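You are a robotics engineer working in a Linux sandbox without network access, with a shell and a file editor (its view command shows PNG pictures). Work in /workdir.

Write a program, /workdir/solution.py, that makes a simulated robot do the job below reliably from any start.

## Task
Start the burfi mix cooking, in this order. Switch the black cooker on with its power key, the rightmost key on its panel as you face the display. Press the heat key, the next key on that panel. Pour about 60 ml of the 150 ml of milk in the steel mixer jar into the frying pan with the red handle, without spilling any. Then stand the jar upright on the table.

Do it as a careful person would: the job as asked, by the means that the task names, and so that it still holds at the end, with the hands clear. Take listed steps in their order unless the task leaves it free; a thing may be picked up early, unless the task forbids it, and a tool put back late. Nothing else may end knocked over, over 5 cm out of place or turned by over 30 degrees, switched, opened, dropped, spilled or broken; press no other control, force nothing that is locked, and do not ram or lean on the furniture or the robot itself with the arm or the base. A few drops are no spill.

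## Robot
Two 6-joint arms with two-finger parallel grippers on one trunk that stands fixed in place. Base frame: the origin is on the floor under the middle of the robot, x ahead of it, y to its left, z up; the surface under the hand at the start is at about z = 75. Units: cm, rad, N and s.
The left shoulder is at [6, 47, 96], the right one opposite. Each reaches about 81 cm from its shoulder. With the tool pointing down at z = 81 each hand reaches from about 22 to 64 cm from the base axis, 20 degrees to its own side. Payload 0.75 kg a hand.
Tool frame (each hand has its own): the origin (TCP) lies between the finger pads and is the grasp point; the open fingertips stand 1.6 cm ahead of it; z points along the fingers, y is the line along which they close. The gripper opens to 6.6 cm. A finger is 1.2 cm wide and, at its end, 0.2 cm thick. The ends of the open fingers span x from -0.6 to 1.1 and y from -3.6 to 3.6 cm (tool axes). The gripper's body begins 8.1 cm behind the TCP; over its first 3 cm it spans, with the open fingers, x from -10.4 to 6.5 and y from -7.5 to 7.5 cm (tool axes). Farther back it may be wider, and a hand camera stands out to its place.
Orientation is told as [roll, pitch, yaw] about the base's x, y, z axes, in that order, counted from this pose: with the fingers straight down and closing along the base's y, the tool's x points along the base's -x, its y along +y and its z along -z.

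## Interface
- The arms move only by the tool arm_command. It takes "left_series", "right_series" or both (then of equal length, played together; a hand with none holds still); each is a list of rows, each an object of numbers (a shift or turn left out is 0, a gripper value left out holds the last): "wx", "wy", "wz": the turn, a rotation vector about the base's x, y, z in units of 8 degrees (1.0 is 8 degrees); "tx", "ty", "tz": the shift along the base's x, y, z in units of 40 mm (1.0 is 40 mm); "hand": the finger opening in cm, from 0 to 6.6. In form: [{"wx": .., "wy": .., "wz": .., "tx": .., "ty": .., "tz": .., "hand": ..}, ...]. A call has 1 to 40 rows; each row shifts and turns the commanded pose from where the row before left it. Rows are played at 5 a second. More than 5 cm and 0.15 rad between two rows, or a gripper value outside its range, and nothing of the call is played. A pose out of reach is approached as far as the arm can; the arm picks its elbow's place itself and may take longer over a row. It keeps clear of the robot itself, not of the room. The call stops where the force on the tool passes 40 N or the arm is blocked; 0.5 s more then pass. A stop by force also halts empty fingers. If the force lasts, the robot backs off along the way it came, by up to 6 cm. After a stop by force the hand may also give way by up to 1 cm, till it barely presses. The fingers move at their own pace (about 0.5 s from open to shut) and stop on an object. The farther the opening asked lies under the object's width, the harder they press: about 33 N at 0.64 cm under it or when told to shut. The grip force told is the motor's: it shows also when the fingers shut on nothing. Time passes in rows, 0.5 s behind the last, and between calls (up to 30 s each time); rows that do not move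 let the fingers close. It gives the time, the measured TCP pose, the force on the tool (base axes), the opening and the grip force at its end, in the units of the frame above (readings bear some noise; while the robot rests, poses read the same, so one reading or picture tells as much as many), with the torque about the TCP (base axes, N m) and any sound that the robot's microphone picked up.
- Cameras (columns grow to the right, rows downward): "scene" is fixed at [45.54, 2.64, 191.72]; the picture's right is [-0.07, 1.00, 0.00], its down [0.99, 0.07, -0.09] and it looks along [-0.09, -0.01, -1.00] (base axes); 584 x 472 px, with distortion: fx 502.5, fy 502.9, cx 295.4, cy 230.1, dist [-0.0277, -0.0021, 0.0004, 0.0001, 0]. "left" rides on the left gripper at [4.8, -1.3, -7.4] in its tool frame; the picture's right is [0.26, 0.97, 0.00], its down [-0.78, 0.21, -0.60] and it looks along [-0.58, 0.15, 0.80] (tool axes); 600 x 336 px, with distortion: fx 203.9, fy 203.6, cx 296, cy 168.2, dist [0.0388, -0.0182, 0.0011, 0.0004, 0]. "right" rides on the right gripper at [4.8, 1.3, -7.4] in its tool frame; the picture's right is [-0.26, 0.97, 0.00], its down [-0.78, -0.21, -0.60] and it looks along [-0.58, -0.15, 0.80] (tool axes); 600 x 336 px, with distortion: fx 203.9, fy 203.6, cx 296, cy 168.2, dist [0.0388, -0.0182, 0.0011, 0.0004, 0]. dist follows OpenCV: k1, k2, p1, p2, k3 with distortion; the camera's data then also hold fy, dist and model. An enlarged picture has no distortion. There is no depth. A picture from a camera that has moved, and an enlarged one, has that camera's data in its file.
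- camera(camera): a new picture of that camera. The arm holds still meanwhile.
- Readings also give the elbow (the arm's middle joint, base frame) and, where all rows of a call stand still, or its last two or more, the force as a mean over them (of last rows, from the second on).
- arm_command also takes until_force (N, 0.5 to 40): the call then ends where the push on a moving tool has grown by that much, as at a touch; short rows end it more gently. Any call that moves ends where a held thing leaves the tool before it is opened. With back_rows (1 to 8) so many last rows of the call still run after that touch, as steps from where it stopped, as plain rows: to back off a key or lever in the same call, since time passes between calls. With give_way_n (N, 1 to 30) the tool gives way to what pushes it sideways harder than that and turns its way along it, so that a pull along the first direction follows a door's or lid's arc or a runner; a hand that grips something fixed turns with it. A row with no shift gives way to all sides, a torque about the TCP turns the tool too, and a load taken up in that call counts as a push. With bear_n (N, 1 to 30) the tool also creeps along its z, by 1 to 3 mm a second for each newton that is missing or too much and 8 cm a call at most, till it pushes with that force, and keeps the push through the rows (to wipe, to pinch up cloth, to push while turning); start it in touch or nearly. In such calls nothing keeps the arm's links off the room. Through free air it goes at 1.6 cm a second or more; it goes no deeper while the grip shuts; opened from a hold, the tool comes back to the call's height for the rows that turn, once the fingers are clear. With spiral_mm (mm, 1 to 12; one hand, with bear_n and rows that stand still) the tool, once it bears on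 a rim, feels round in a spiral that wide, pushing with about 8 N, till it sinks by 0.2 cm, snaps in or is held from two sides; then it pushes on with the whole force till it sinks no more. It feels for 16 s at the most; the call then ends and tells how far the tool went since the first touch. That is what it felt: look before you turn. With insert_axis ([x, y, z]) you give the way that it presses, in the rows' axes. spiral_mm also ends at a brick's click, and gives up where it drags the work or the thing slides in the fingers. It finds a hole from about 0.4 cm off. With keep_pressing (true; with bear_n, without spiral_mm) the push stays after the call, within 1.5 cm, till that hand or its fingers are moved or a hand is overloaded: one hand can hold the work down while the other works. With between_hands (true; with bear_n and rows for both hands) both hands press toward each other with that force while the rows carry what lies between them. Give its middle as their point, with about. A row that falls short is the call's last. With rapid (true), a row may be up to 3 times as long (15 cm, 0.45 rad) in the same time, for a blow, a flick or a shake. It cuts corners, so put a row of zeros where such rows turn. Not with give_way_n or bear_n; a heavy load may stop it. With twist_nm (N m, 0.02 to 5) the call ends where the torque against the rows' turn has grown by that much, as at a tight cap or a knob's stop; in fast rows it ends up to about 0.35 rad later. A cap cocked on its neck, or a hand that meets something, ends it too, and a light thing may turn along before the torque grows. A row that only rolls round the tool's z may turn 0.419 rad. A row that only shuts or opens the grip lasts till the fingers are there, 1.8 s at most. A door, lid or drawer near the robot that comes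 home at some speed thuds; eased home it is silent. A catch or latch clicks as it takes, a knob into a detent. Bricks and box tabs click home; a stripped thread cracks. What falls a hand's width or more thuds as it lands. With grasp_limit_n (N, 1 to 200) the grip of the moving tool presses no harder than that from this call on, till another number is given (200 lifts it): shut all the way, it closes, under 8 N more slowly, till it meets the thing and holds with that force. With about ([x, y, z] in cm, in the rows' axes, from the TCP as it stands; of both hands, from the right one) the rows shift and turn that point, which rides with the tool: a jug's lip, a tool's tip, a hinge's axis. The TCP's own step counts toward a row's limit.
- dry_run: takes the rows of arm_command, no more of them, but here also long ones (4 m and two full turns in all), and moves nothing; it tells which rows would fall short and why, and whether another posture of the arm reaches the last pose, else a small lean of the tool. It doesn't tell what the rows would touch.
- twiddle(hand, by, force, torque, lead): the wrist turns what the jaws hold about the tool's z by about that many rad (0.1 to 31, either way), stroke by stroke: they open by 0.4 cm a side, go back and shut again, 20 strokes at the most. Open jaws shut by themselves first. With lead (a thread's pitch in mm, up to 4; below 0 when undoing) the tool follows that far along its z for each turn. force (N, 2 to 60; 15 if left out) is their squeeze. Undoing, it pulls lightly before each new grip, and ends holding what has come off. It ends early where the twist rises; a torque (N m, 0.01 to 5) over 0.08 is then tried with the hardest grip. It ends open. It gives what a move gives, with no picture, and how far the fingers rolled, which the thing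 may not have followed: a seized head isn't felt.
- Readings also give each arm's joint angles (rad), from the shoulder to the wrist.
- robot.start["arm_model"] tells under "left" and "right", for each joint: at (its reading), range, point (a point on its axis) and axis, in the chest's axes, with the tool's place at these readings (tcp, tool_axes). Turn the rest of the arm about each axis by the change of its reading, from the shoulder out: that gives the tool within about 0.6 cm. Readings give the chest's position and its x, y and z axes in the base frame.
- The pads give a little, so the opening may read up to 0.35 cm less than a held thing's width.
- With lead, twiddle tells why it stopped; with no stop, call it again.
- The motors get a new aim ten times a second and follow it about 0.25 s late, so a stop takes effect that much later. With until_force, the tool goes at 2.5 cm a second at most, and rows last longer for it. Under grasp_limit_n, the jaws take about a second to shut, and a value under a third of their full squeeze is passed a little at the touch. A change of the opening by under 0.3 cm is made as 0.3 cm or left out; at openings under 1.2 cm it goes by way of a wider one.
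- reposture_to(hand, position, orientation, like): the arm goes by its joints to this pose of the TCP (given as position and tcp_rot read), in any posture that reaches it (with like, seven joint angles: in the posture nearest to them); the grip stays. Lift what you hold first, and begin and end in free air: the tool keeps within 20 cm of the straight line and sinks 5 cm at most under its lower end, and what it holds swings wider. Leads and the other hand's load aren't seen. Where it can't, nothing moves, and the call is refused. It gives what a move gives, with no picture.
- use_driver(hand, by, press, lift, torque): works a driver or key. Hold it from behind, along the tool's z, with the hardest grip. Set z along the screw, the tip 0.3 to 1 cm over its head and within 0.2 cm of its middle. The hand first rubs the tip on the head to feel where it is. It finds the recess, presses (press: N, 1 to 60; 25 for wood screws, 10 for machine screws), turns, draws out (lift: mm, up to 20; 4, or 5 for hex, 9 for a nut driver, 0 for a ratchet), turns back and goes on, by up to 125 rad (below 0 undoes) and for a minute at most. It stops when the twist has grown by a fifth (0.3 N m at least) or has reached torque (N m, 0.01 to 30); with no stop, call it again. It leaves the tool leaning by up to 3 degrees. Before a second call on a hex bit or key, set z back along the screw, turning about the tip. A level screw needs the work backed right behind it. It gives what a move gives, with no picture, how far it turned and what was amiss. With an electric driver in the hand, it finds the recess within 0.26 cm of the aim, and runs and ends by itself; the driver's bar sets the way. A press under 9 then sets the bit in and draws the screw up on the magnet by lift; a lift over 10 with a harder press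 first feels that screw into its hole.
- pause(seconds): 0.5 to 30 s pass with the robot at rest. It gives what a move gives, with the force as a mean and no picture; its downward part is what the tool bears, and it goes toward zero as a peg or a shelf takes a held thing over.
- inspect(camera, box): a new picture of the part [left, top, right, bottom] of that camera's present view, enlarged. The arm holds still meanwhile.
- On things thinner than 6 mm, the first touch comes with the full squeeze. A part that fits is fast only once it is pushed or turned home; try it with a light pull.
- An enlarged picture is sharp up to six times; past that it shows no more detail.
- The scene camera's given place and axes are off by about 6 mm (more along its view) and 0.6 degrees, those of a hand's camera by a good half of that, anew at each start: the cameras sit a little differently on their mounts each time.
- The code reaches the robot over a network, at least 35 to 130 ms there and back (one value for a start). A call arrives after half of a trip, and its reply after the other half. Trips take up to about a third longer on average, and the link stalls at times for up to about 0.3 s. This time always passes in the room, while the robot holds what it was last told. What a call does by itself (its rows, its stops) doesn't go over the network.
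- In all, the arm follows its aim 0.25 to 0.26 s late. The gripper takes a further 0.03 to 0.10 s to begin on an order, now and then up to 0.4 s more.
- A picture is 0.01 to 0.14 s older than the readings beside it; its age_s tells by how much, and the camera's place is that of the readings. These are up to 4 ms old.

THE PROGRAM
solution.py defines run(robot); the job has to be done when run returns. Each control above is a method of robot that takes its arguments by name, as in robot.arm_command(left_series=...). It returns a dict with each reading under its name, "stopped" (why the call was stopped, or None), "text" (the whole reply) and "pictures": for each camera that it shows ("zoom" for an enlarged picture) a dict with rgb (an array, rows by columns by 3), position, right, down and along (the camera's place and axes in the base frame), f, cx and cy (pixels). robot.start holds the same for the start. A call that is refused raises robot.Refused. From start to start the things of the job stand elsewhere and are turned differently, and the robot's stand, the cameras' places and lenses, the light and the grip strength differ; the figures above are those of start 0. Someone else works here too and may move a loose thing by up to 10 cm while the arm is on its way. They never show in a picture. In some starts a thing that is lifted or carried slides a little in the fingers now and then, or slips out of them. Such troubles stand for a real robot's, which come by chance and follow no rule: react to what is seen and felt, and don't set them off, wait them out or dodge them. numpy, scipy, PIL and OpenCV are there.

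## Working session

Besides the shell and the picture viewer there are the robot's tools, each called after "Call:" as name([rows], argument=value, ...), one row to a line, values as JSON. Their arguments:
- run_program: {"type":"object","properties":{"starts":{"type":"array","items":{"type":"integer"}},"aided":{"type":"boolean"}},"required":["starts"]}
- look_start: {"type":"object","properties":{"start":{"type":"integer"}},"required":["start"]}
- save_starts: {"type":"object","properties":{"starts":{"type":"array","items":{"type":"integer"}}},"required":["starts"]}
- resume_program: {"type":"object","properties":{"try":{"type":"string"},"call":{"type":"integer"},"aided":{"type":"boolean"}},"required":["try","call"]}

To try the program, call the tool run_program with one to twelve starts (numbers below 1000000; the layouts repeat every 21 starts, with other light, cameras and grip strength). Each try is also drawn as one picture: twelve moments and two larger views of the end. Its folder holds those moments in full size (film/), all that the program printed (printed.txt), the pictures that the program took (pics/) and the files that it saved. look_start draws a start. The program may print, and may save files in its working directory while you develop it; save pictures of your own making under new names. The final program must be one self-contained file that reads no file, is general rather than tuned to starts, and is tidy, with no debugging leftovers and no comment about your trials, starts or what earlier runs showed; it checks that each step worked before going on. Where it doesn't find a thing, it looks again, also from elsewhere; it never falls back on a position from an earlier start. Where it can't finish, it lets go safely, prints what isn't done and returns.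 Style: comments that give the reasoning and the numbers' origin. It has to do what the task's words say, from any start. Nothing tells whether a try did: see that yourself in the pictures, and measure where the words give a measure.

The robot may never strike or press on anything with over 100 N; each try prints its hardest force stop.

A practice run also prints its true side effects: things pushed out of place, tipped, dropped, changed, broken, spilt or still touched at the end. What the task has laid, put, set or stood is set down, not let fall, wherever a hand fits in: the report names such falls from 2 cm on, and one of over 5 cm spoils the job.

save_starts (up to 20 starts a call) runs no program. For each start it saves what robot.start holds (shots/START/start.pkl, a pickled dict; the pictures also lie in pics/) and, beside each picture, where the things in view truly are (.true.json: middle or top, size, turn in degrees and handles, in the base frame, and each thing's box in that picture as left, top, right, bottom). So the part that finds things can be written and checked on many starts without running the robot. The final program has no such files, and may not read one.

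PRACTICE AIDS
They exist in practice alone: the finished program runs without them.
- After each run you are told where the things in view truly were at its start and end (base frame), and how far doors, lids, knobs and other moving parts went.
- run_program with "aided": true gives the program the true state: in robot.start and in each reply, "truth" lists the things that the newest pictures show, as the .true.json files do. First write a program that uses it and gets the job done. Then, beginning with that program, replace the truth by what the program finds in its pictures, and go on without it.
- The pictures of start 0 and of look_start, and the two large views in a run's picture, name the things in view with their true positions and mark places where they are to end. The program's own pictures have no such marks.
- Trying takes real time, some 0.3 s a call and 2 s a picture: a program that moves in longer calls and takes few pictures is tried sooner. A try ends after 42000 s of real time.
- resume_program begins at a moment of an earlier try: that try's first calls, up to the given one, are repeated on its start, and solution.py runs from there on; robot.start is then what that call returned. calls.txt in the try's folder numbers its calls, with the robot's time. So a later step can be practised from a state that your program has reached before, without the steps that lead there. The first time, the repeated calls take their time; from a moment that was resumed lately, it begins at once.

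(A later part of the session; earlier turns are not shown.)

View /workdir/runs/027_start425/film.png

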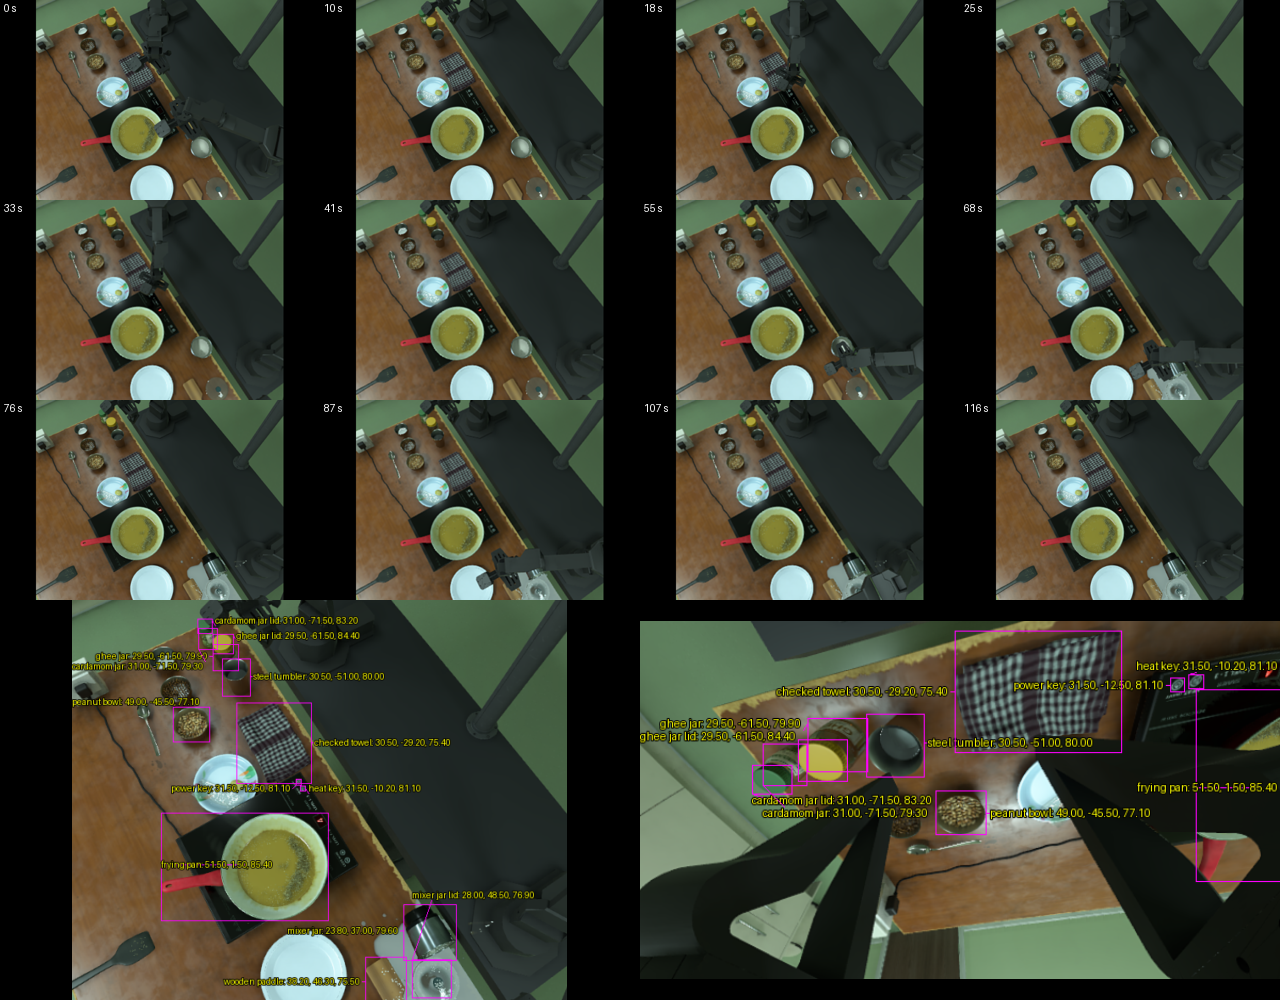

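View /workdir/runs/027_start429/film.png

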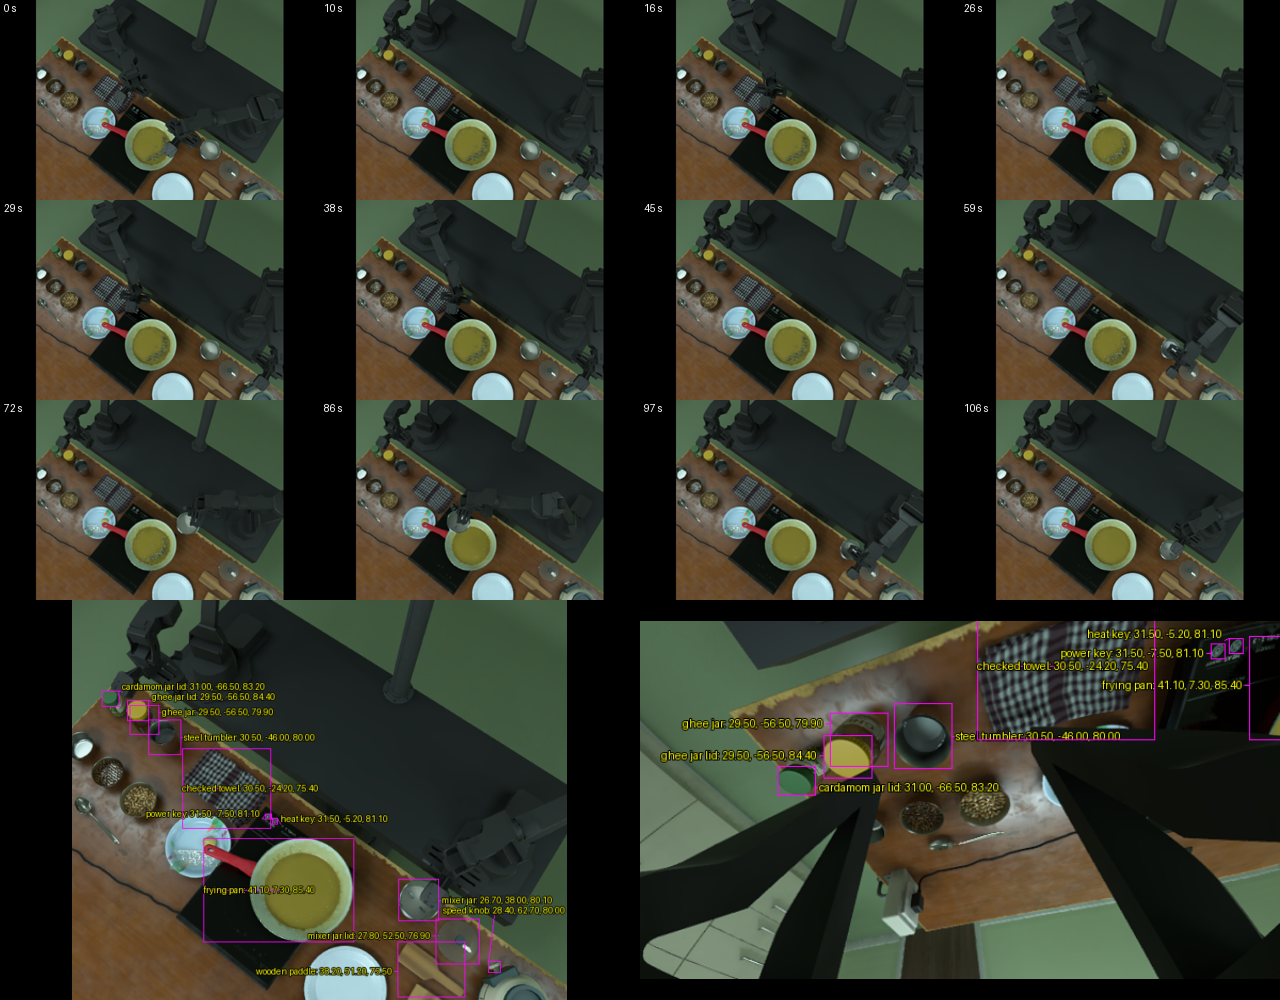

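Call:
run_program(starts=[431,432,433,434,435,436,437,438,439,440])

```text
start 431: the program ran to its end; ended at 99 s after 73 calls; force stops 0; side effects: none; picture: runs/028_start431/film.png
truly, at the start (base frame, cm): power key middle [31.5, -17.5, 81.1], slid to -0.0 (shut 0.0, open 0.0); heat key middle [31.5, -15.2, 81.1], slid to -0.0 (shut 0.0, open 0.0); mixer jar middle [27.9, 18.5, 80.1], turned 127.0 degrees; frying pan middle [53.1, -1.5, 85.4], turned -87.0 degrees; minus key middle [31.5, 7.5, 81.1], slid to -0.0 (shut 0.0, open 0.0); plus key middle [31.5, 5.2, 81.1], slid to -0.0 (shut 0.0, open 0.0); induction cooker middle [48.2, -5.0, 78.1], turned 90.0 degrees; checked towel middle [30.5, -34.2, 75.4], its own corners [[36.2, -44.8, 75.1], [35.9, -22.4, 75.1], [24.0, -24.0, 76.3], [24.4, -45.9, 75.7]], 34% lying open; ghee lump middle [46.2, -27.2, 76.3]; flowered plate middle [48.7, -29.1, 76.0], turned 90.0 degrees; white plate middle [54.9, 25.5, 76.0], turned 90.0 degrees; polythene sheet middle [52.3, -26.7, 76.4], its own corners [[58.5, -30.9, 77.1], [51.3, -19.4, 77.6], [51.4, -20.7, 77.7], [56.8, -30.8, 79.7]], 44% lying open; wooden paddle middle [38.2, 41.2, 75.5], turned 90.0 degrees
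truly, at the end (base frame, cm): power key middle [31.5, -17.5, 81.1], slid to -0.0 (shut 0.0, open 0.0); heat key middle [31.5, -15.2, 81.1], slid to -0.0 (shut 0.0, open 0.0); mixer jar middle [27.8, 18.3, 80.1], turned 123.0 degrees; frying pan middle [53.1, -1.5, 85.4], turned -87.0 degrees; grinding rotor middle [27.8, 18.3, 79.0], turned to 0.1 degrees (shut 0.0, open 360.0); minus key middle [31.5, 7.5, 81.1], slid to -0.0 (shut 0.0, open 0.0); plus key middle [31.5, 5.2, 81.1], slid to -0.0 (shut 0.0, open 0.0); steel tumbler middle [30.5, -56.0, 80.0], turned 90.0 degrees; checked towel middle [30.5, -34.2, 75.4], its own corners [[36.2, -44.8, 75.1], [35.9, -22.4, 75.1], [24.0, -24.0, 76.3], [24.4, -45.9, 75.7]], 34% lying open; mixer jar lid middle [27.8, 42.5, 76.9], turned 90.0 degrees; ghee jar lid middle [29.5, -66.5, 84.4], turned -110.0 degrees; wooden paddle middle [38.2, 41.2, 75.5], turned 90.0 degrees; ghee jar middle [29.5, -66.5, 79.9], turned -110.0 degrees; ghee lump middle [46.2, -27.2, 76.3]; peanut bowl middle [49.0, -50.5, 77.1], turned 90.0 degrees; speed knob middle [28.4, 52.7, 80.0], turned to 0.0 degrees (shut 0.0, open 120.0)
truly, parts that move: power key slides from 0 (shut) to 0 (open) mm: -0 at the start, -0 to -0 on the way, -0 at the end; heat key slides from 0 (shut) to 0 (open) mm: -0 at the start, -0 to -0 on the way, -0 at the end; minus key slides from 0 (shut) to 0 (open) mm: -0 at the start, -0 to -0 on the way, -0 at the end; plus key slides from 0 (shut) to 0 (open) mm: -0 at the start, -0 to -0 on the way, -0 at the end; speed knob turns from 0 (shut) to 120 (open) degrees: 0 at the start, 0 to 0 on the way, 0 at the end; grinding rotor turns from 0 (shut) to 360 (open) degrees: 0 at the start, 0 to 0.1 on the way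, 0.1 at the end
Both keys were pressed, 60 ml were poured, and the jar stands upright.

start 432: the program ran to its end; ended at 102 s after 73 calls; force stops 0; side effects: none; picture: runs/028_start432/film.png
truly, at the start (base frame, cm): power key middle [36.5, -7.5, 81.1], slid to -0.0 (shut 0.0, open 0.0); heat key middle [36.5, -5.2, 81.1], slid to -0.0 (shut 0.0, open 0.0); mixer jar middle [30.5, 38.1, 80.1], turned -105.0 degrees; frying pan middle [53.4, 10.2, 85.4], turned 7.0 degrees; minus key middle [36.4, 17.5, 81.1], slid to -0.0 (shut 0.0, open 0.0); plus key middle [36.4, 15.2, 81.1], slid to -0.0 (shut 0.0, open 0.0); checked towel middle [35.5, -24.2, 75.4], its own corners [[41.2, -34.8, 75.1], [40.9, -12.4, 75.1], [29.1, -14.0, 76.3], [29.4, -35.9, 75.7]], 34% lying open; ghee lump middle [51.2, -17.2, 76.3]; induction cooker middle [53.2, 5.0, 78.1], turned 90.0 degrees; flowered plate middle [53.7, -19.1, 76.0], turned 90.0 degrees; polythene sheet middle [57.3, -16.7, 76.4], its own corners [[63.5, -20.9, 77.1], [56.3, -9.4, 77.6], [56.4, -10.7, 77.7], [61.8, -20.8, 79.7]], 44% lying open
truly, at the end (base frame, cm): power key middle [36.5, -7.5, 81.1], slid to -0.0 (shut 0.0, open 0.0); heat key middle [36.5, -5.2, 81.1], slid to -0.0 (shut 0.0, open 0.0); mixer jar middle [30.7, 38.1, 80.1], turned -116.0 degrees; frying pan middle [53.4, 10.2, 85.4], turned 7.0 degrees; grinding rotor middle [30.7, 38.1, 79.0], turned to -0.8 degrees (shut 0.0, open 360.0); mixer jar lid middle [32.8, 52.5, 76.9], turned 90.0 degrees; ghee jar lid middle [34.5, -56.5, 84.4], turned -110.0 degrees; steel tumbler middle [35.5, -46.0, 80.0], turned 90.0 degrees; minus key middle [36.4, 17.5, 81.1], slid to -0.0 (shut 0.0, open 0.0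); plus key middle [36.4, 15.2, 81.1], slid to -0.0 (shut 0.0, open 0.0); wooden paddle middle [43.2, 51.3, 75.5], turned 90.0 degrees; speed knob middle [33.4, 62.7, 80.0], turned to 0.0 degrees (shut 0.0, open 120.0); ghee jar middle [34.5, -56.5, 79.9], turned -110.0 degrees; cardamom jar lid middle [36.0, -66.5, 83.2], turned -120.0 degrees; checked towel middle [35.5, -24.2, 75.4], its own corners [[41.2, -34.8, 75.1], [40.9, -12.4, 75.1], [29.1, -14.0, 76.3], [29.4, -35.9, 75.7]], 34% lying open; burfi portion middle [51.7, 54.9, 77.1]
truly, parts that move: power key slides from 0 (shut) to 0 (open) mm: -0 at the start, -0 to -0 on the way, -0 at the end; heat key slides from 0 (shut) to 0 (open) mm: -0 at the start, -0 to -0 on the way, -0 at the end; minus key slides from 0 (shut) to 0 (open) mm: -0 at the start, -0 to -0 on the way, -0 at the end; plus key slides from 0 (shut) to 0 (open) mm: -0 at the start, -0 to -0 on the way, -0 at the end; speed knob turns from 0 (shut) to 120 (open) degrees: 0 at the start, 0 to 0 on the way, 0 at the end; grinding rotor turns from 0 (shut) to 360 (open) degrees: -0.8 at the start, -0.8 to -0.8 on the way, -0.8 at the end
Both keys were pressed, 63 ml were poured, and the jar stands upright.

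start 433: the program ran to its end; ended at 100 s after 73 calls; force stops 0; side effects: none; picture: runs/028_start433/film.png
truly, at the start (base frame, cm): power key middle [31.5, -12.5, 81.1], slid to -0.0 (shut 0.0, open 0.0); heat key middle [31.5, -10.2, 81.1], slid to -0.0 (shut 0.0, open 0.0); mixer jar middle [26.9, 25.6, 80.1], turned 86.0 degrees; frying pan middle [54.2, 1.5, 85.4], turned -116.0 degrees; minus key middle [31.5, 12.5, 81.1], slid to -0.0 (shut 0.0, open 0.0); plus key middle [31.5, 10.2, 81.1], slid to -0.0 (shut 0.0, open 0.0); induction cooker middle [48.2, 0.0, 78.1], turned 90.0 degrees; checked towel middle [30.5, -29.2, 75.4], its own corners [[36.2, -39.8, 75.1], [35.9, -17.4, 75.1], [24.0, -19.0, 76.3], [24.4, -40.9, 75.7]], 34% lying open; ghee lump middle [46.2, -22.2, 76.3]; flowered plate middle [48.7, -24.1, 76.0], turned 90.0 degrees; polythene sheet middle [52.3, -21.7, 76.4], its own corners [[58.5, -25.9, 77.1], [51.3, -14.4, 77.6], [51.4, -15.7, 77.7], [56.8, -25.8, 79.7]], 44% lying open
truly, at the end (base frame, cm): power key middle [31.5, -12.5, 81.1], slid to -0.0 (shut 0.0, open 0.0); heat key middle [31.5, -10.2, 81.1], slid to -0.0 (shut 0.0, open 0.0); mixer jar middle [27.2, 25.4, 80.1], turned 81.0 degrees; frying pan middle [54.2, 1.5, 85.4], turned -116.0 degrees; grinding rotor middle [27.2, 25.4, 79.0], turned to 0.0 degrees (shut 0.0, open 360.0); minus key middle [31.5, 12.5, 81.1], slid to -0.0 (shut 0.0, open 0.0); plus key middle [31.5, 10.2, 81.1], slid to -0.0 (shut 0.0, open 0.0); steel tumbler middle [30.5, -51.0, 80.0], turned 90.0 degrees; ghee jar lid middle [29.5, -61.5, 84.4], turned -110.0 degrees; mixer jar lid middle [27.8, 47.5, 76.9], turned 90.0 degrees; checked towel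 middle [30.5, -29.2, 75.4], its own corners [[36.2, -39.8, 75.1], [35.9, -17.4, 75.1], [24.0, -19.0, 76.3], [24.4, -40.9, 75.7]], 34% lying open; ghee jar middle [29.5, -61.5, 79.9], turned -110.0 degrees; wooden paddle middle [38.2, 46.2, 75.5], turned 90.0 degrees; speed knob middle [28.4, 57.7, 80.0], turned to 0.0 degrees (shut 0.0, open 120.0); cardamom jar lid middle [31.0, -71.5, 83.2], turned -120.0 degrees; peanut bowl middle [49.0, -45.5, 77.1], turned 90.0 degrees
truly, parts that move: power key slides from 0 (shut) to 0 (open) mm: -0 at the start, -0 to -0 on the way, -0 at the end; heat key slides from 0 (shut) to 0 (open) mm: -0 at the start, -0 to -0 on the way, -0 at the end; minus key slides from 0 (shut) to 0 (open) mm: -0 at the start, -0 to -0 on the way, -0 at the end; plus key slides from 0 (shut) to 0 (open) mm: -0 at the start, -0 to -0 on the way, -0 at the end; speed knob turns from 0 (shut) to 120 (open) degrees: 0 at the start, 0 to 0 on the way, 0 at the end; grinding rotor turns from 0 (shut) to 360 (open) degrees: 0 at the start, 0 to 0 on the way, 0 at the end
Both keys were pressed, 61 ml were poured, and the jar stands upright.

start 434: the program ran to its end; ended at 181 s after 115 calls; force stops 0; side effects: spilled 16 ml or g; spilled 16 ml, and the words allow no drop; something was spilt; picture: runs/028_start434/film.png
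truly, at the start (base frame, cm): power key middle [31.5, -12.5, 81.1], slid to -0.0 (shut 0.0, open 0.0); heat key middle [31.5, -10.2, 81.1], slid to -0.0 (shut 0.0, open 0.0); mixer jar middle [26.6, 23.7, 80.1], turned 17.0 degrees; frying pan middle [56.0, 6.2, 85.4], turned 1.0 degrees; minus key middle [31.5, 12.5, 81.1], slid to -0.0 (shut 0.0, open 0.0); plus key middle [31.5, 10.2, 81.1], slid to -0.0 (shut 0.0, open 0.0); checked towel middle [30.5, -29.2, 75.4], its own corners [[36.2, -39.8, 75.1], [35.9, -17.4, 75.1], [24.0, -19.0, 76.3], [24.4, -40.9, 75.7]], 34% lying open; induction cooker middle [48.2, 0.0, 78.1], turned 90.0 degrees; ghee lump middle [46.2, -22.2, 76.3]; flowered plate middle [48.7, -24.1, 76.0], turned 90.0 degrees; polythene sheet middle [52.3, -21.7, 76.4], its own corners [[58.5, -25.9, 77.1], [51.3, -14.4, 77.6], [51.4, -15.7, 77.7], [56.8, -25.8, 79.7]], 44% lying open; white plate middle [54.9, 30.5, 76.0], turned 90.0 degrees; wooden paddle middle [38.2, 46.2, 75.5], turned 90.0 degrees; mixer jar lid middle [27.8, 47.5, 76.9], turned 90.0 degrees
truly, at the end (base frame, cm): power key middle [31.5, -12.5, 81.1], slid to -0.0 (shut 0.0, open 0.0); heat key middle [31.5, -10.2, 81.1], slid to -0.0 (shut 0.0, open 0.0); mixer jar middle [25.3, 28.2, 80.1], turned 0.0 degrees; frying pan middle [56.0, 6.2, 85.4], turned 1.0 degrees; grinding rotor middle [25.3, 28.2, 79.0], turned to -1.1 degrees (shut 0.0, open 360.0); minus key middle [31.5, 12.5, 81.1], slid to -0.0 (shut 0.0, open 0.0); plus key middle [31.5, 10.2, 81.1], slid to -0.0 (shut 0.0, open 0.0); steel tumbler middle [30.5, -51.0, 80.0], turned 90.0 degrees; ghee jar lid middle [29.5, -61.5, 84.4], turned -110.0 degrees; mixer jar lid middle [27.8, 47.5, 76.9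], turned 90.0 degrees; checked towel middle [30.5, -29.2, 75.4], its own corners [[36.2, -39.8, 75.1], [35.9, -17.4, 75.1], [24.0, -19.0, 76.3], [24.4, -40.9, 75.7]], 34% lying open; wooden paddle middle [38.2, 46.2, 75.5], turned 90.0 degrees; ghee jar middle [29.5, -61.5, 79.9], turned -110.0 degrees; speed knob middle [28.4, 57.7, 80.0], turned to 0.0 degrees (shut 0.0, open 120.0); cardamom jar lid middle [31.0, -71.5, 83.2], turned -120.0 degrees; peanut bowl middle [49.0, -45.5, 77.1], turned 90.0 degrees
truly, parts that move: power key slides from 0 (shut) to 0 (open) mm: -0 at the start, -0 to -0 on the way, -0 at the end; heat key slides from 0 (shut) to 0 (open) mm: -0 at the start, -0 to -0 on the way, -0 at the end; minus key slides from 0 (shut) to 0 (open) mm: -0 at the start, -0 to -0 on the way, -0 at the end; plus key slides from 0 (shut) to 0 (open) mm: -0 at the start, -0 to -0 on the way, -0 at the end; speed knob turns from 0 (shut) to 120 (open) degrees: 0 at the start, 0 to 0 on the way, 0 at the end; grinding rotor turns from 0 (shut) to 360 (open) degrees: -0.5 at the start, -1.1 to -0.4 on the way, -1.1 at the end
The jar slipped out of the fingers; milk may have been spilled.
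Both keys were pressed, 67 ml were poured, and the jar stands upright.

start 435: the program ran to its end; ended at 101 s after 73 calls; force stops 0; side effects: none; picture: runs/028_start435/film.png
truly, at the start (base frame, cm): power key middle [31.5, -7.5, 81.1], slid to -0.0 (shut 0.0, open 0.0); heat key middle [31.5, -5.2, 81.1], slid to -0.0 (shut 0.0, open 0.0); mixer jar middle [26.0, 36.3, 80.1], turned -156.0 degrees; frying pan middle [49.7, 8.1, 85.4], turned -25.0 degrees; plus key middle [31.5, 15.2, 81.1], slid to -0.0 (shut 0.0, open 0.0); minus key middle [31.5, 17.5, 81.1], slid to -0.0 (shut 0.0, open 0.0); induction cooker middle [48.2, 5.0, 78.1], turned 90.0 degrees; checked towel middle [30.5, -24.2, 75.4], its own corners [[36.2, -34.8, 75.1], [35.9, -12.4, 75.1], [24.0, -14.0, 76.3], [24.4, -35.9, 75.7]], 34% lying open; ghee lump middle [46.2, -17.2, 76.3]; flowered plate middle [48.7, -19.1, 76.0], turned 90.0 degrees; polythene sheet middle [52.3, -16.7, 76.4], its own corners [[58.5, -20.9, 77.1], [51.3, -9.4, 77.6], [51.4, -10.7, 77.7], [56.8, -20.8, 79.7]], 44% lying open; wooden paddle middle [38.2, 51.2, 75.5], turned 90.0 degrees; white plate middle [54.9, 35.5, 76.0], turned 90.0 degrees; mixer jar lid middle [27.8, 52.5, 76.9], turned 90.0 degrees; burfi portion middle [46.8, 54.9, 77.1]
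truly, at the end (base frame, cm): power key middle [31.5, -7.5, 81.1], slid to -0.0 (shut 0.0, open 0.0); heat key middle [31.5, -5.2, 81.1], slid to -0.0 (shut 0.0, open 0.0); mixer jar middle [26.2, 36.2, 80.1], turned -165.0 degrees; frying pan middle [49.7, 8.1, 85.4], turned -25.0 degrees; grinding rotor middle [26.2, 36.2, 79.0], turned to -0.8 degrees (shut 0.0, open 360.0); ghee jar lid middle [29.5, -56.5, 84.4], turned -110.0 degrees; steel tumbler middle [30.5, -46.0, 80.0], turned 90.0 degrees; minus key middle [31.5, 17.5, 81.1], slid to -0.0 (shut 0.0, open 0.0); mixer jar lid middle [27.8, 52.5, 76.9], turned 90.0 degrees; plus key middle [31.5, 15.2, 81.1], slid to -0.0 (shut 0.0, open 0.0); ghee jar middle [29.5, -56.5, 79.9], turned -110.0 degrees; wooden paddle middle [38.2, 51.2, 75.5], turned 90.0 degrees; speed knob middle [28.4, 62.7, 80.0], turned to 0.0 degrees (shut 0.0, open 120.0); cardamom jar lid middle [31.0, -66.5, 83.2], turned -120.0 degrees; checked towel middle [30.5, -24.2, 75.4], its own corners [[36.2, -34.8, 75.1], [35.9, -12.4, 75.1], [24.0, -14.0, 76.3], [24.4, -35.9, 75.7]], 34% lying open; cardamom jar middle [31.0, -66.5, 79.3], turned -120.0 degrees
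truly, parts that move: power key slides from 0 (shut) to 0 (open) mm: -0 at the start, -0 to -0 on the way, -0 at the end; heat key slides from 0 (shut) to 0 (open) mm: -0 at the start, -0 to -0 on the way, -0 at the end; plus key slides from 0 (shut) to 0 (open) mm: -0 at the start, -0 to -0 on the way, -0 at the end; minus key slides from 0 (shut) to 0 (open) mm: -0 at the start, -0 to -0 on the way, -0 at the end; speed knob turns from 0 (shut) to 120 (open) degrees: 0 at the start, 0 to 0 on the way, 0 at the end; grinding rotor turns from 0 (shut) to 360 (open) degrees: -0.8 at the start, -0.8 to -0.8 on the way, -0.8 at the end
Both keys were pressed, 62 ml were poured, and the jar stands upright.

start 436: the program ran to its end; ended at 103 s after 73 calls; force stops 0; side effects: none; picture: runs/028_start436/film.png
truly, at the start (base frame, cm): power key middle [31.5, -7.5, 81.1], slid to -0.0 (shut 0.0, open 0.0); heat key middle [31.5, -5.2, 81.1], slid to -0.0 (shut 0.0, open 0.0); mixer jar middle [25.3, 31.5, 80.1], turned 108.0 degrees; frying pan middle [56.0, 3.1, 85.4], turned -87.0 degrees; minus key middle [31.4, 17.5, 81.1], slid to -0.0 (shut 0.0, open 0.0); plus key middle [31.4, 15.2, 81.1], slid to -0.0 (shut 0.0, open 0.0); checked towel middle [30.5, -24.2, 75.4], its own corners [[36.2, -34.8, 75.1], [35.9, -12.4, 75.1], [24.1, -14.0, 76.3], [24.4, -35.9, 75.7]], 34% lying open; ghee lump middle [46.2, -17.2, 76.3]; induction cooker middle [48.2, 5.0, 78.1], turned 90.0 degrees; flowered plate middle [48.7, -19.1, 76.0], turned 90.0 degrees; polythene sheet middle [52.3, -16.7, 76.4], its own corners [[58.5, -20.9, 77.1], [51.3, -9.4, 77.6], [51.4, -10.7, 77.7], [56.8, -20.8, 79.7]], 44% lying open
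truly, at the end (base frame, cm): power key middle [31.5, -7.5, 81.1], slid to -0.0 (shut 0.0, open 0.0); heat key middle [31.5, -5.2, 81.1], slid to -0.0 (shut 0.0, open 0.0); mixer jar middle [25.4, 31.4, 80.1], turned 106.0 degrees; frying pan middle [56.0, 3.1, 85.4], turned -87.0 degrees; grinding rotor middle [25.4, 31.4, 79.0], turned to -0.0 degrees (shut 0.0, open 360.0); minus key middle [31.4, 17.5, 81.1], slid to -0.0 (shut 0.0, open 0.0); ghee jar lid middle [29.5, -56.5, 84.4], turned -110.0 degrees; steel tumbler middle [30.5, -46.0, 80.0], turned 90.0 degrees; plus key middle [31.4, 15.2, 81.1], slid to -0.0 (shut 0.0, open 0.0); ghee jar middle [29.5, -56.5, 79.9], turned -110.0 degrees; mixer jar lid middle [27.8, 52.5, 76.9], turned 90.0 degrees; cardamom jar lid middle [31.0, -66.5, 83.2], turned -120.0 degrees; wooden paddle middle [38.2, 51.3, 75.5], turned 90.0 degrees; checked towel middle [30.5, -24.2, 75.4], its own corners [[36.2, -34.8, 75.1], [35.9, -12.4, 75.1], [24.1, -14.0, 76.3], [24.4, -35.9, 75.7]], 34% lying open; speed knob middle [28.4, 62.7, 80.0], turned to 0.0 degrees (shut 0.0, open 120.0); cardamom jar middle [31.0, -66.5, 79.3], turned -120.0 degrees
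truly, parts that move: power key slides from 0 (shut) to 0 (open) mm: -0 at the start, -0 to -0 on the way, -0 at the end; heat key slides from 0 (shut) to 0 (open) mm: -0 at the start, -0 to -0 on the way, -0 at the end; minus key slides from 0 (shut) to 0 (open) mm: -0 at the start, -0 to -0 on the way, -0 at the end; plus key slides from 0 (shut) to 0 (open) mm: -0 at the start, -0 to -0 on the way, -0 at the end; speed knob turns from 0 (shut) to 120 (open) degrees: 0 at the start, 0 to 0 on the way, 0 at the end; grinding rotor turns from 0 (shut) to 360 (open) degrees: -0 at the start, -0 to -0 on the way, -0 at the end
Both keys were pressed, 55 ml were poured, and the jar stands upright.

start 437: the program ran to its end; ended at 103 s after 73 calls; force stops 0; side effects: none; picture: runs/028_start437/film.png
truly, at the start (base frame, cm): power key middle [31.5, -17.5, 81.1], slid to -0.0 (shut 0.0, open 0.0); heat key middle [31.5, -15.2, 81.1], slid to -0.0 (shut 0.0, open 0.0); mixer jar middle [33.7, 18.6, 80.1], turned -28.0 degrees; frying pan middle [42.2, -5.4, 85.4], turned -68.0 degrees; induction cooker middle [48.2, -5.0, 78.1], turned 90.0 degrees; checked towel middle [30.5, -34.2, 75.4], its own corners [[36.2, -44.8, 75.1], [36.0, -22.4, 75.1], [24.1, -24.0, 76.3], [24.4, -45.9, 75.7]], 34% lying open; ghee lump middle [46.2, -27.2, 76.3]; flowered plate middle [48.7, -29.1, 76.0], turned 90.0 degrees; polythene sheet middle [52.3, -26.7, 76.4], its own corners [[58.5, -30.9, 77.1], [51.3, -19.4, 77.6], [51.4, -20.7, 77.7], [56.8, -30.8, 79.7]], 44% lying open; white plate middle [54.9, 25.5, 76.0], turned 90.0 degrees
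truly, at the end (base frame, cm): power key middle [31.5, -17.5, 81.1], slid to -0.0 (shut 0.0, open 0.0); heat key middle [31.5, -15.2, 81.1], slid to -0.0 (shut 0.0, open 0.0); mixer jar middle [33.7, 18.8, 80.1], turned -33.0 degrees; frying pan middle [42.2, -5.4, 85.4], turned -68.0 degrees; grinding rotor middle [33.7, 18.8, 79.0], turned to 0.0 degrees (shut 0.0, open 360.0); minus key middle [31.4, 7.5, 81.1], slid to -0.0 (shut 0.0, open 0.0); plus key middle [31.4, 5.2, 81.1], slid to -0.0 (shut 0.0, open 0.0); steel tumbler middle [30.5, -56.0, 80.0], turned 90.0 degrees; checked towel middle [30.5, -34.2, 75.4], its own corners [[36.2, -44.8, 75.1], [36.0, -22.4, 75.1], [24.1, -24.0, 76.3], [24.4, -45.9, 75.7]], 34% lying open; mixer jar lid middle [27.8, 42.5, 76.9], turned 90.0 degrees; wooden paddle middle [38.2, 41.3, 75.5], turned 90.0 degrees; ghee jar lid middle [29.5, -66.5, 84.4], turned -110.0 degrees; ghee jar middle [29.5, -66.5, 79.9], turned -110.0 degrees; white plate middle [54.9, 25.5, 76.0], turned 90.0 degrees; induction cooker middle [48.2, -5.0, 78.1], turned 90.0 degrees; speed knob middle [28.4, 52.7, 80.0], turned to 0.0 degrees (shut 0.0, open 120.0)
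truly, parts that move: power key slides from 0 (shut) to 0 (open) mm: -0 at the start, -0 to -0 on the way, -0 at the end; heat key slides from 0 (shut) to 0 (open) mm: -0 at the start, -0 to -0 on the way, -0 at the end; speed knob turns from 0 (shut) to 120 (open) degrees: 0 at the start, 0 to 0 on the way, 0 at the end; minus key slides from 0 (shut) to 0 (open) mm: -0 at the start, -0 to -0 on the way, -0 at the end; plus key slides from 0 (shut) to 0 (open) mm: -0 at the start, -0 to -0 on the way, -0 at the end; grinding rotor turns from 0 (shut) to 360 (open) degrees: 0 at the start, 0 to 0 on the way, 0 at the end
Both keys were pressed, 64 ml were poured, and the jar stands upright.

start 438: the program ran to its end; ended at 103 s after 74 calls; force stops 0; side effects: none; picture: runs/028_start438/film.png
truly, at the start (base frame, cm): power key middle [31.5, -12.5, 81.1], slid to -0.0 (shut 0.0, open 0.0); heat key middle [31.5, -10.2, 81.1], slid to -0.0 (shut 0.0, open 0.0); mixer jar middle [26.1, 22.9, 80.1], turned -107.0 degrees; frying pan middle [54.6, 2.3, 85.4], turned -11.0 degrees; minus key middle [31.5, 12.5, 81.1], slid to -0.0 (shut 0.0, open 0.0); plus key middle [31.5, 10.2, 81.1], slid to -0.0 (shut 0.0, open 0.0); induction cooker middle [48.2, 0.0, 78.1], turned 90.0 degrees; checked towel middle [30.5, -29.2, 75.4], its own corners [[36.2, -39.8, 75.1], [35.9, -17.4, 75.1], [24.0, -19.0, 76.3], [24.4, -40.9, 75.7]], 34% lying open; ghee lump middle [46.2, -22.2, 76.3]; flowered plate middle [48.7, -24.1, 76.0], turned 90.0 degrees; polythene sheet middle [52.3, -21.7, 76.4], its own corners [[58.5, -25.9, 77.1], [51.3, -14.4, 77.6], [51.4, -15.7, 77.7], [56.8, -25.8, 79.7]], 44% lying open; white plate middle [54.9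, 30.5, 76.0], turned 90.0 degrees; wooden paddle middle [38.2, 46.2, 75.5], turned 90.0 degrees; mixer jar lid middle [27.8, 47.5, 76.9], turned 90.0 degrees
truly, at the end (base frame, cm): power key middle [31.4, -12.5, 81.1], slid to -0.0 (shut 0.0, open 0.0); heat key middle [31.4, -10.2, 81.1], slid to -0.0 (shut 0.0, open 0.0); mixer jar middle [26.2, 22.9, 80.1], turned -116.0 degrees; frying pan middle [54.6, 2.3, 85.4], turned -11.0 degrees; grinding rotor middle [26.2, 22.9, 79.0], turned to 0.0 degrees (shut 0.0, open 360.0); minus key middle [31.5, 12.5, 81.1], slid to -0.0 (shut 0.0, open 0.0); plus key middle [31.5, 10.2, 81.1], slid to -0.0 (shut 0.0, open 0.0); steel tumbler middle [30.5, -51.0, 80.0], turned 90.0 degrees; ghee jar lid middle [29.5, -61.5, 84.4], turned -110.0 degrees; checked towel middle [30.5, -29.2, 75.4], its own corners [[36.2, -39.8, 75.1], [35.9, -17.4, 75.1], [24.0, -19.0, 76.3], [24.4, -40.9, 75.7]], 34% lying open; ghee jar middle [29.5, -61.5, 79.9], turned -110.0 degrees; mixer jar lid middle [27.8, 47.5, 76.9], turned 90.0 degrees; wooden paddle middle [38.2, 46.2, 75.5], turned 90.0 degrees; cardamom jar lid middle [31.0, -71.5, 83.2], turned -120.0 degrees; peanut bowl middle [49.0, -45.5, 77.1], turned 90.0 degrees; speed knob middle [28.4, 57.7, 80.0], turned to 0.0 degrees (shut 0.0, open 120.0)
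truly, parts that move: power key slides from 0 (shut) to 0 (open) mm: -0 at the start, -0 to -0 on the way, -0 at the end; heat key slides from 0 (shut) to 0 (open) mm: -0 at the start, -0 to -0 on the way, -0 at the end; minus key slides from 0 (shut) to 0 (open) mm: -0 at the start, -0 to -0 on the way, -0 at the end; plus key slides from 0 (shut) to 0 (open) mm: -0 at the start, -0 to -0 on the way, -0 at the end; speed knob turns from 0 (shut) to 120 (open) degrees: 0 at the start, 0 to 0 on the way, 0 at the end; grinding rotor turns from 0 (shut) to 360 (open) degrees: -0 at the start, -0 to -0 on the way, 0 at the end
Both keys were pressed, 63 ml were poured, and the jar stands upright.

start 439: the program ran to its end; ended at 98 s after 73 calls; force stops 0; side effects: none; picture: runs/028_start439/film.png
truly, at the start (base frame, cm): power key middle [31.5, -12.5, 81.1], slid to -0.0 (shut 0.0, open 0.0); heat key middle [31.5, -10.2, 81.1], slid to -0.0 (shut 0.0, open 0.0); mixer jar middle [24.4, 34.9, 80.1], turned -95.0 degrees; frying pan middle [45.9, -2.5, 85.4], turned -152.0 degrees; minus key middle [31.5, 12.5, 81.1], slid to -0.0 (shut 0.0, open 0.0); plus key middle [31.5, 10.2, 81.1], slid to -0.0 (shut 0.0, open 0.0); checked towel middle [30.5, -29.2, 75.4], its own corners [[36.2, -39.8, 75.1], [35.9, -17.4, 75.1], [24.0, -19.0, 76.3], [24.4, -40.9, 75.7]], 34% lying open; induction cooker middle [48.2, 0.0, 78.1], turned 90.0 degrees; ghee lump middle [46.2, -22.2, 76.3]; flowered plate middle [48.7, -24.1, 76.0], turned 90.0 degrees; white plate middle [54.9, 30.5, 76.0], turned 90.0 degrees; polythene sheet middle [52.3, -21.7, 76.4], its own corners [[58.5, -25.9, 77.1], [51.3, -14.4, 77.6], [51.4, -15.7, 77.7],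 [56.8, -25.8, 79.7]], 44% lying open; wooden paddle middle [38.2, 46.2, 75.5], turned 90.0 degrees; mixer jar lid middle [27.8, 47.5, 76.9], turned 90.0 degrees
truly, at the end (base frame, cm): power key middle [31.5, -12.5, 81.1], slid to -0.0 (shut 0.0, open 0.0); heat key middle [31.5, -10.2, 81.1], slid to -0.0 (shut 0.0, open 0.0); mixer jar middle [24.7, 34.8, 80.1], turned -99.0 degrees; frying pan middle [45.9, -2.5, 85.4], turned -152.0 degrees; grinding rotor middle [24.7, 34.8, 79.0], turned to -0.0 degrees (shut 0.0, open 360.0); mixer jar lid middle [27.8, 47.5, 76.9], turned 90.0 degrees; steel tumbler middle [30.5, -51.0, 80.0], turned 90.0 degrees; ghee jar lid middle [29.5, -61.5, 84.4], turned -110.0 degrees; wooden paddle middle [38.2, 46.2, 75.5], turned 90.0 degrees; minus key middle [31.5, 12.5, 81.1], slid to -0.0 (shut 0.0, open 0.0); checked towel middle [30.5, -29.2, 75.4], its own corners [[36.2, -39.8, 75.1], [35.9, -17.4, 75.1], [24.0, -19.0, 76.3], [24.4, -40.9, 75.7]], 34% lying open; ghee jar middle [29.5, -61.5, 79.9], turned -110.0 degrees; plus key middle [31.5, 10.2, 81.1], slid to -0.0 (shut 0.0, open 0.0); cardamom jar lid middle [31.0, -71.5, 83.2], turned -120.0 degrees; peanut bowl middle [49.0, -45.5, 77.1], turned 90.0 degrees; mixer grinder middle [33.4, 66.3, 81.6], turned -30.0 degrees
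truly, parts that move: power key slides from 0 (shut) to 0 (open) mm: -0 at the start, -0 to -0 on the way, -0 at the end; heat key slides from 0 (shut) to 0 (open) mm: -0 at the start, -0 to -0 on the way, -0 at the end; minus key slides from 0 (shut) to 0 (open) mm: -0 at the start, -0 to -0 on the way, -0 at the end; plus key slides from 0 (shut) to 0 (open) mm: -0 at the start, -0 to -0 on the way, -0 at the end; speed knob turns from 0 (shut) to 120 (open) degrees: 0 at the start, 0 to 0 on the way, 0 at the end; grinding rotor turns from 0 (shut) to 360 (open) degrees: -0 at the start, -0.1 to -0 on the way, -0 at the end
Both keys were pressed, 63 ml were poured, and the jar stands upright.

start 440: the program ran to its end; ended at 102 s after 73 calls; force stops 0; side effects: none; picture: runs/028_start440/film.png
truly, at the start (base frame, cm): power key middle [36.5, -12.5, 81.1], slid to -0.0 (shut 0.0, open 0.0); heat key middle [36.5, -10.2, 81.1], slid to -0.0 (shut 0.0, open 0.0); mixer jar middle [32.2, 24.6, 80.1], turned 150.0 degrees; frying pan middle [59.6, 6.1, 85.4], turned -3.0 degrees; minus key middle [36.4, 12.5, 81.1], slid to -0.0 (shut 0.0, open 0.0); plus key middle [36.4, 10.2, 81.1], slid to -0.0 (shut 0.0, open 0.0); induction cooker middle [53.2, 0.0, 78.1], turned 90.0 degrees; checked towel middle [35.5, -29.2, 75.4], its own corners [[41.2, -39.8, 75.1], [41.0, -17.4, 75.1], [29.1, -19.0, 76.3], [29.4, -40.9, 75.7]], 34% lying open; ghee lump middle [51.2, -22.2, 76.3]; flowered plate middle [53.7, -24.1, 76.0], turned 90.0 degrees; polythene sheet middle [57.3, -21.7, 76.4], its own corners [[63.5, -25.9, 77.1], [56.3, -14.4, 77.6], [56.4, -15.7, 77.7], [61.8, -25.8, 79.7]], 44% lying open
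truly, at the end (base frame, cm): power key middle [36.5, -12.5, 81.1], slid to -0.0 (shut 0.0, open 0.0); heat key middle [36.5, -10.2, 81.1], slid to -0.0 (shut 0.0, open 0.0); mixer jar middle [32.2, 24.4, 80.1], turned 141.0 degrees; frying pan middle [59.6, 6.1, 85.4], turned -3.0 degrees; grinding rotor middle [32.2, 24.4, 79.0], turned to -0.5 degrees (shut 0.0, open 360.0); minus key middle [36.4, 12.5, 81.1], slid to -0.0 (shut 0.0, open 0.0); plus key middle [36.4, 10.2, 81.1], slid to -0.0 (shut 0.0, open 0.0); steel tumbler middle [35.5, -51.0, 80.0], turned 90.0 degrees; ghee jar lid middle [34.5, -61.5, 84.4], turned -110.0 degrees; mixer jar lid middle [32.8, 47.5, 76.9], turned 90.0 degrees; wooden paddle middle [43.2, 46.3, 75.5], turned 90.0 degrees; ghee jar middle [34.5, -61.5, 79.9], turned -110.0 degrees; checked towel middle [35.5, -29.2, 75.4], its own corners [[41.2, -39.8, 75.1], [41.0, -17.4, 75.1], [29.1, -19.0, 76.3], [29.4, -40.9, 75.7]], 34% lying open; speed knob middle [33.4, 57.7, 80.0], turned to 0.0 degrees (shut 0.0, open 120.0); cardamom jar lid middle [36.0, -71.5, 83.2], turned -120.0 degrees; white plate middle [59.9, 30.5, 76.0], turned 90.0 degrees
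truly, parts that move: power key slides from 0 (shut) to 0 (open) mm: -0 at the start, -0 to -0 on the way, -0 at the end; heat key slides from 0 (shut) to 0 (open) mm: -0 at the start, -0 to -0 on the way, -0 at the end; minus key slides from 0 (shut) to 0 (open) mm: -0 at the start, -0 to -0 on the way, -0 at the end; plus key slides from 0 (shut) to 0 (open) mm: -0 at the start, -0 to -0 on the way, -0 at the end; speed knob turns from 0 (shut) to 120 (open) degrees: 0 at the start, 0 to 0 on the way, 0 at the end; grinding rotor turns from 0 (shut) to 360 (open) degrees: -0.5 at the start, -0.5 to -0.5 on the way, -0.5 at the end
Both keys were pressed, 65 ml were poured, and the jar stands upright.
```

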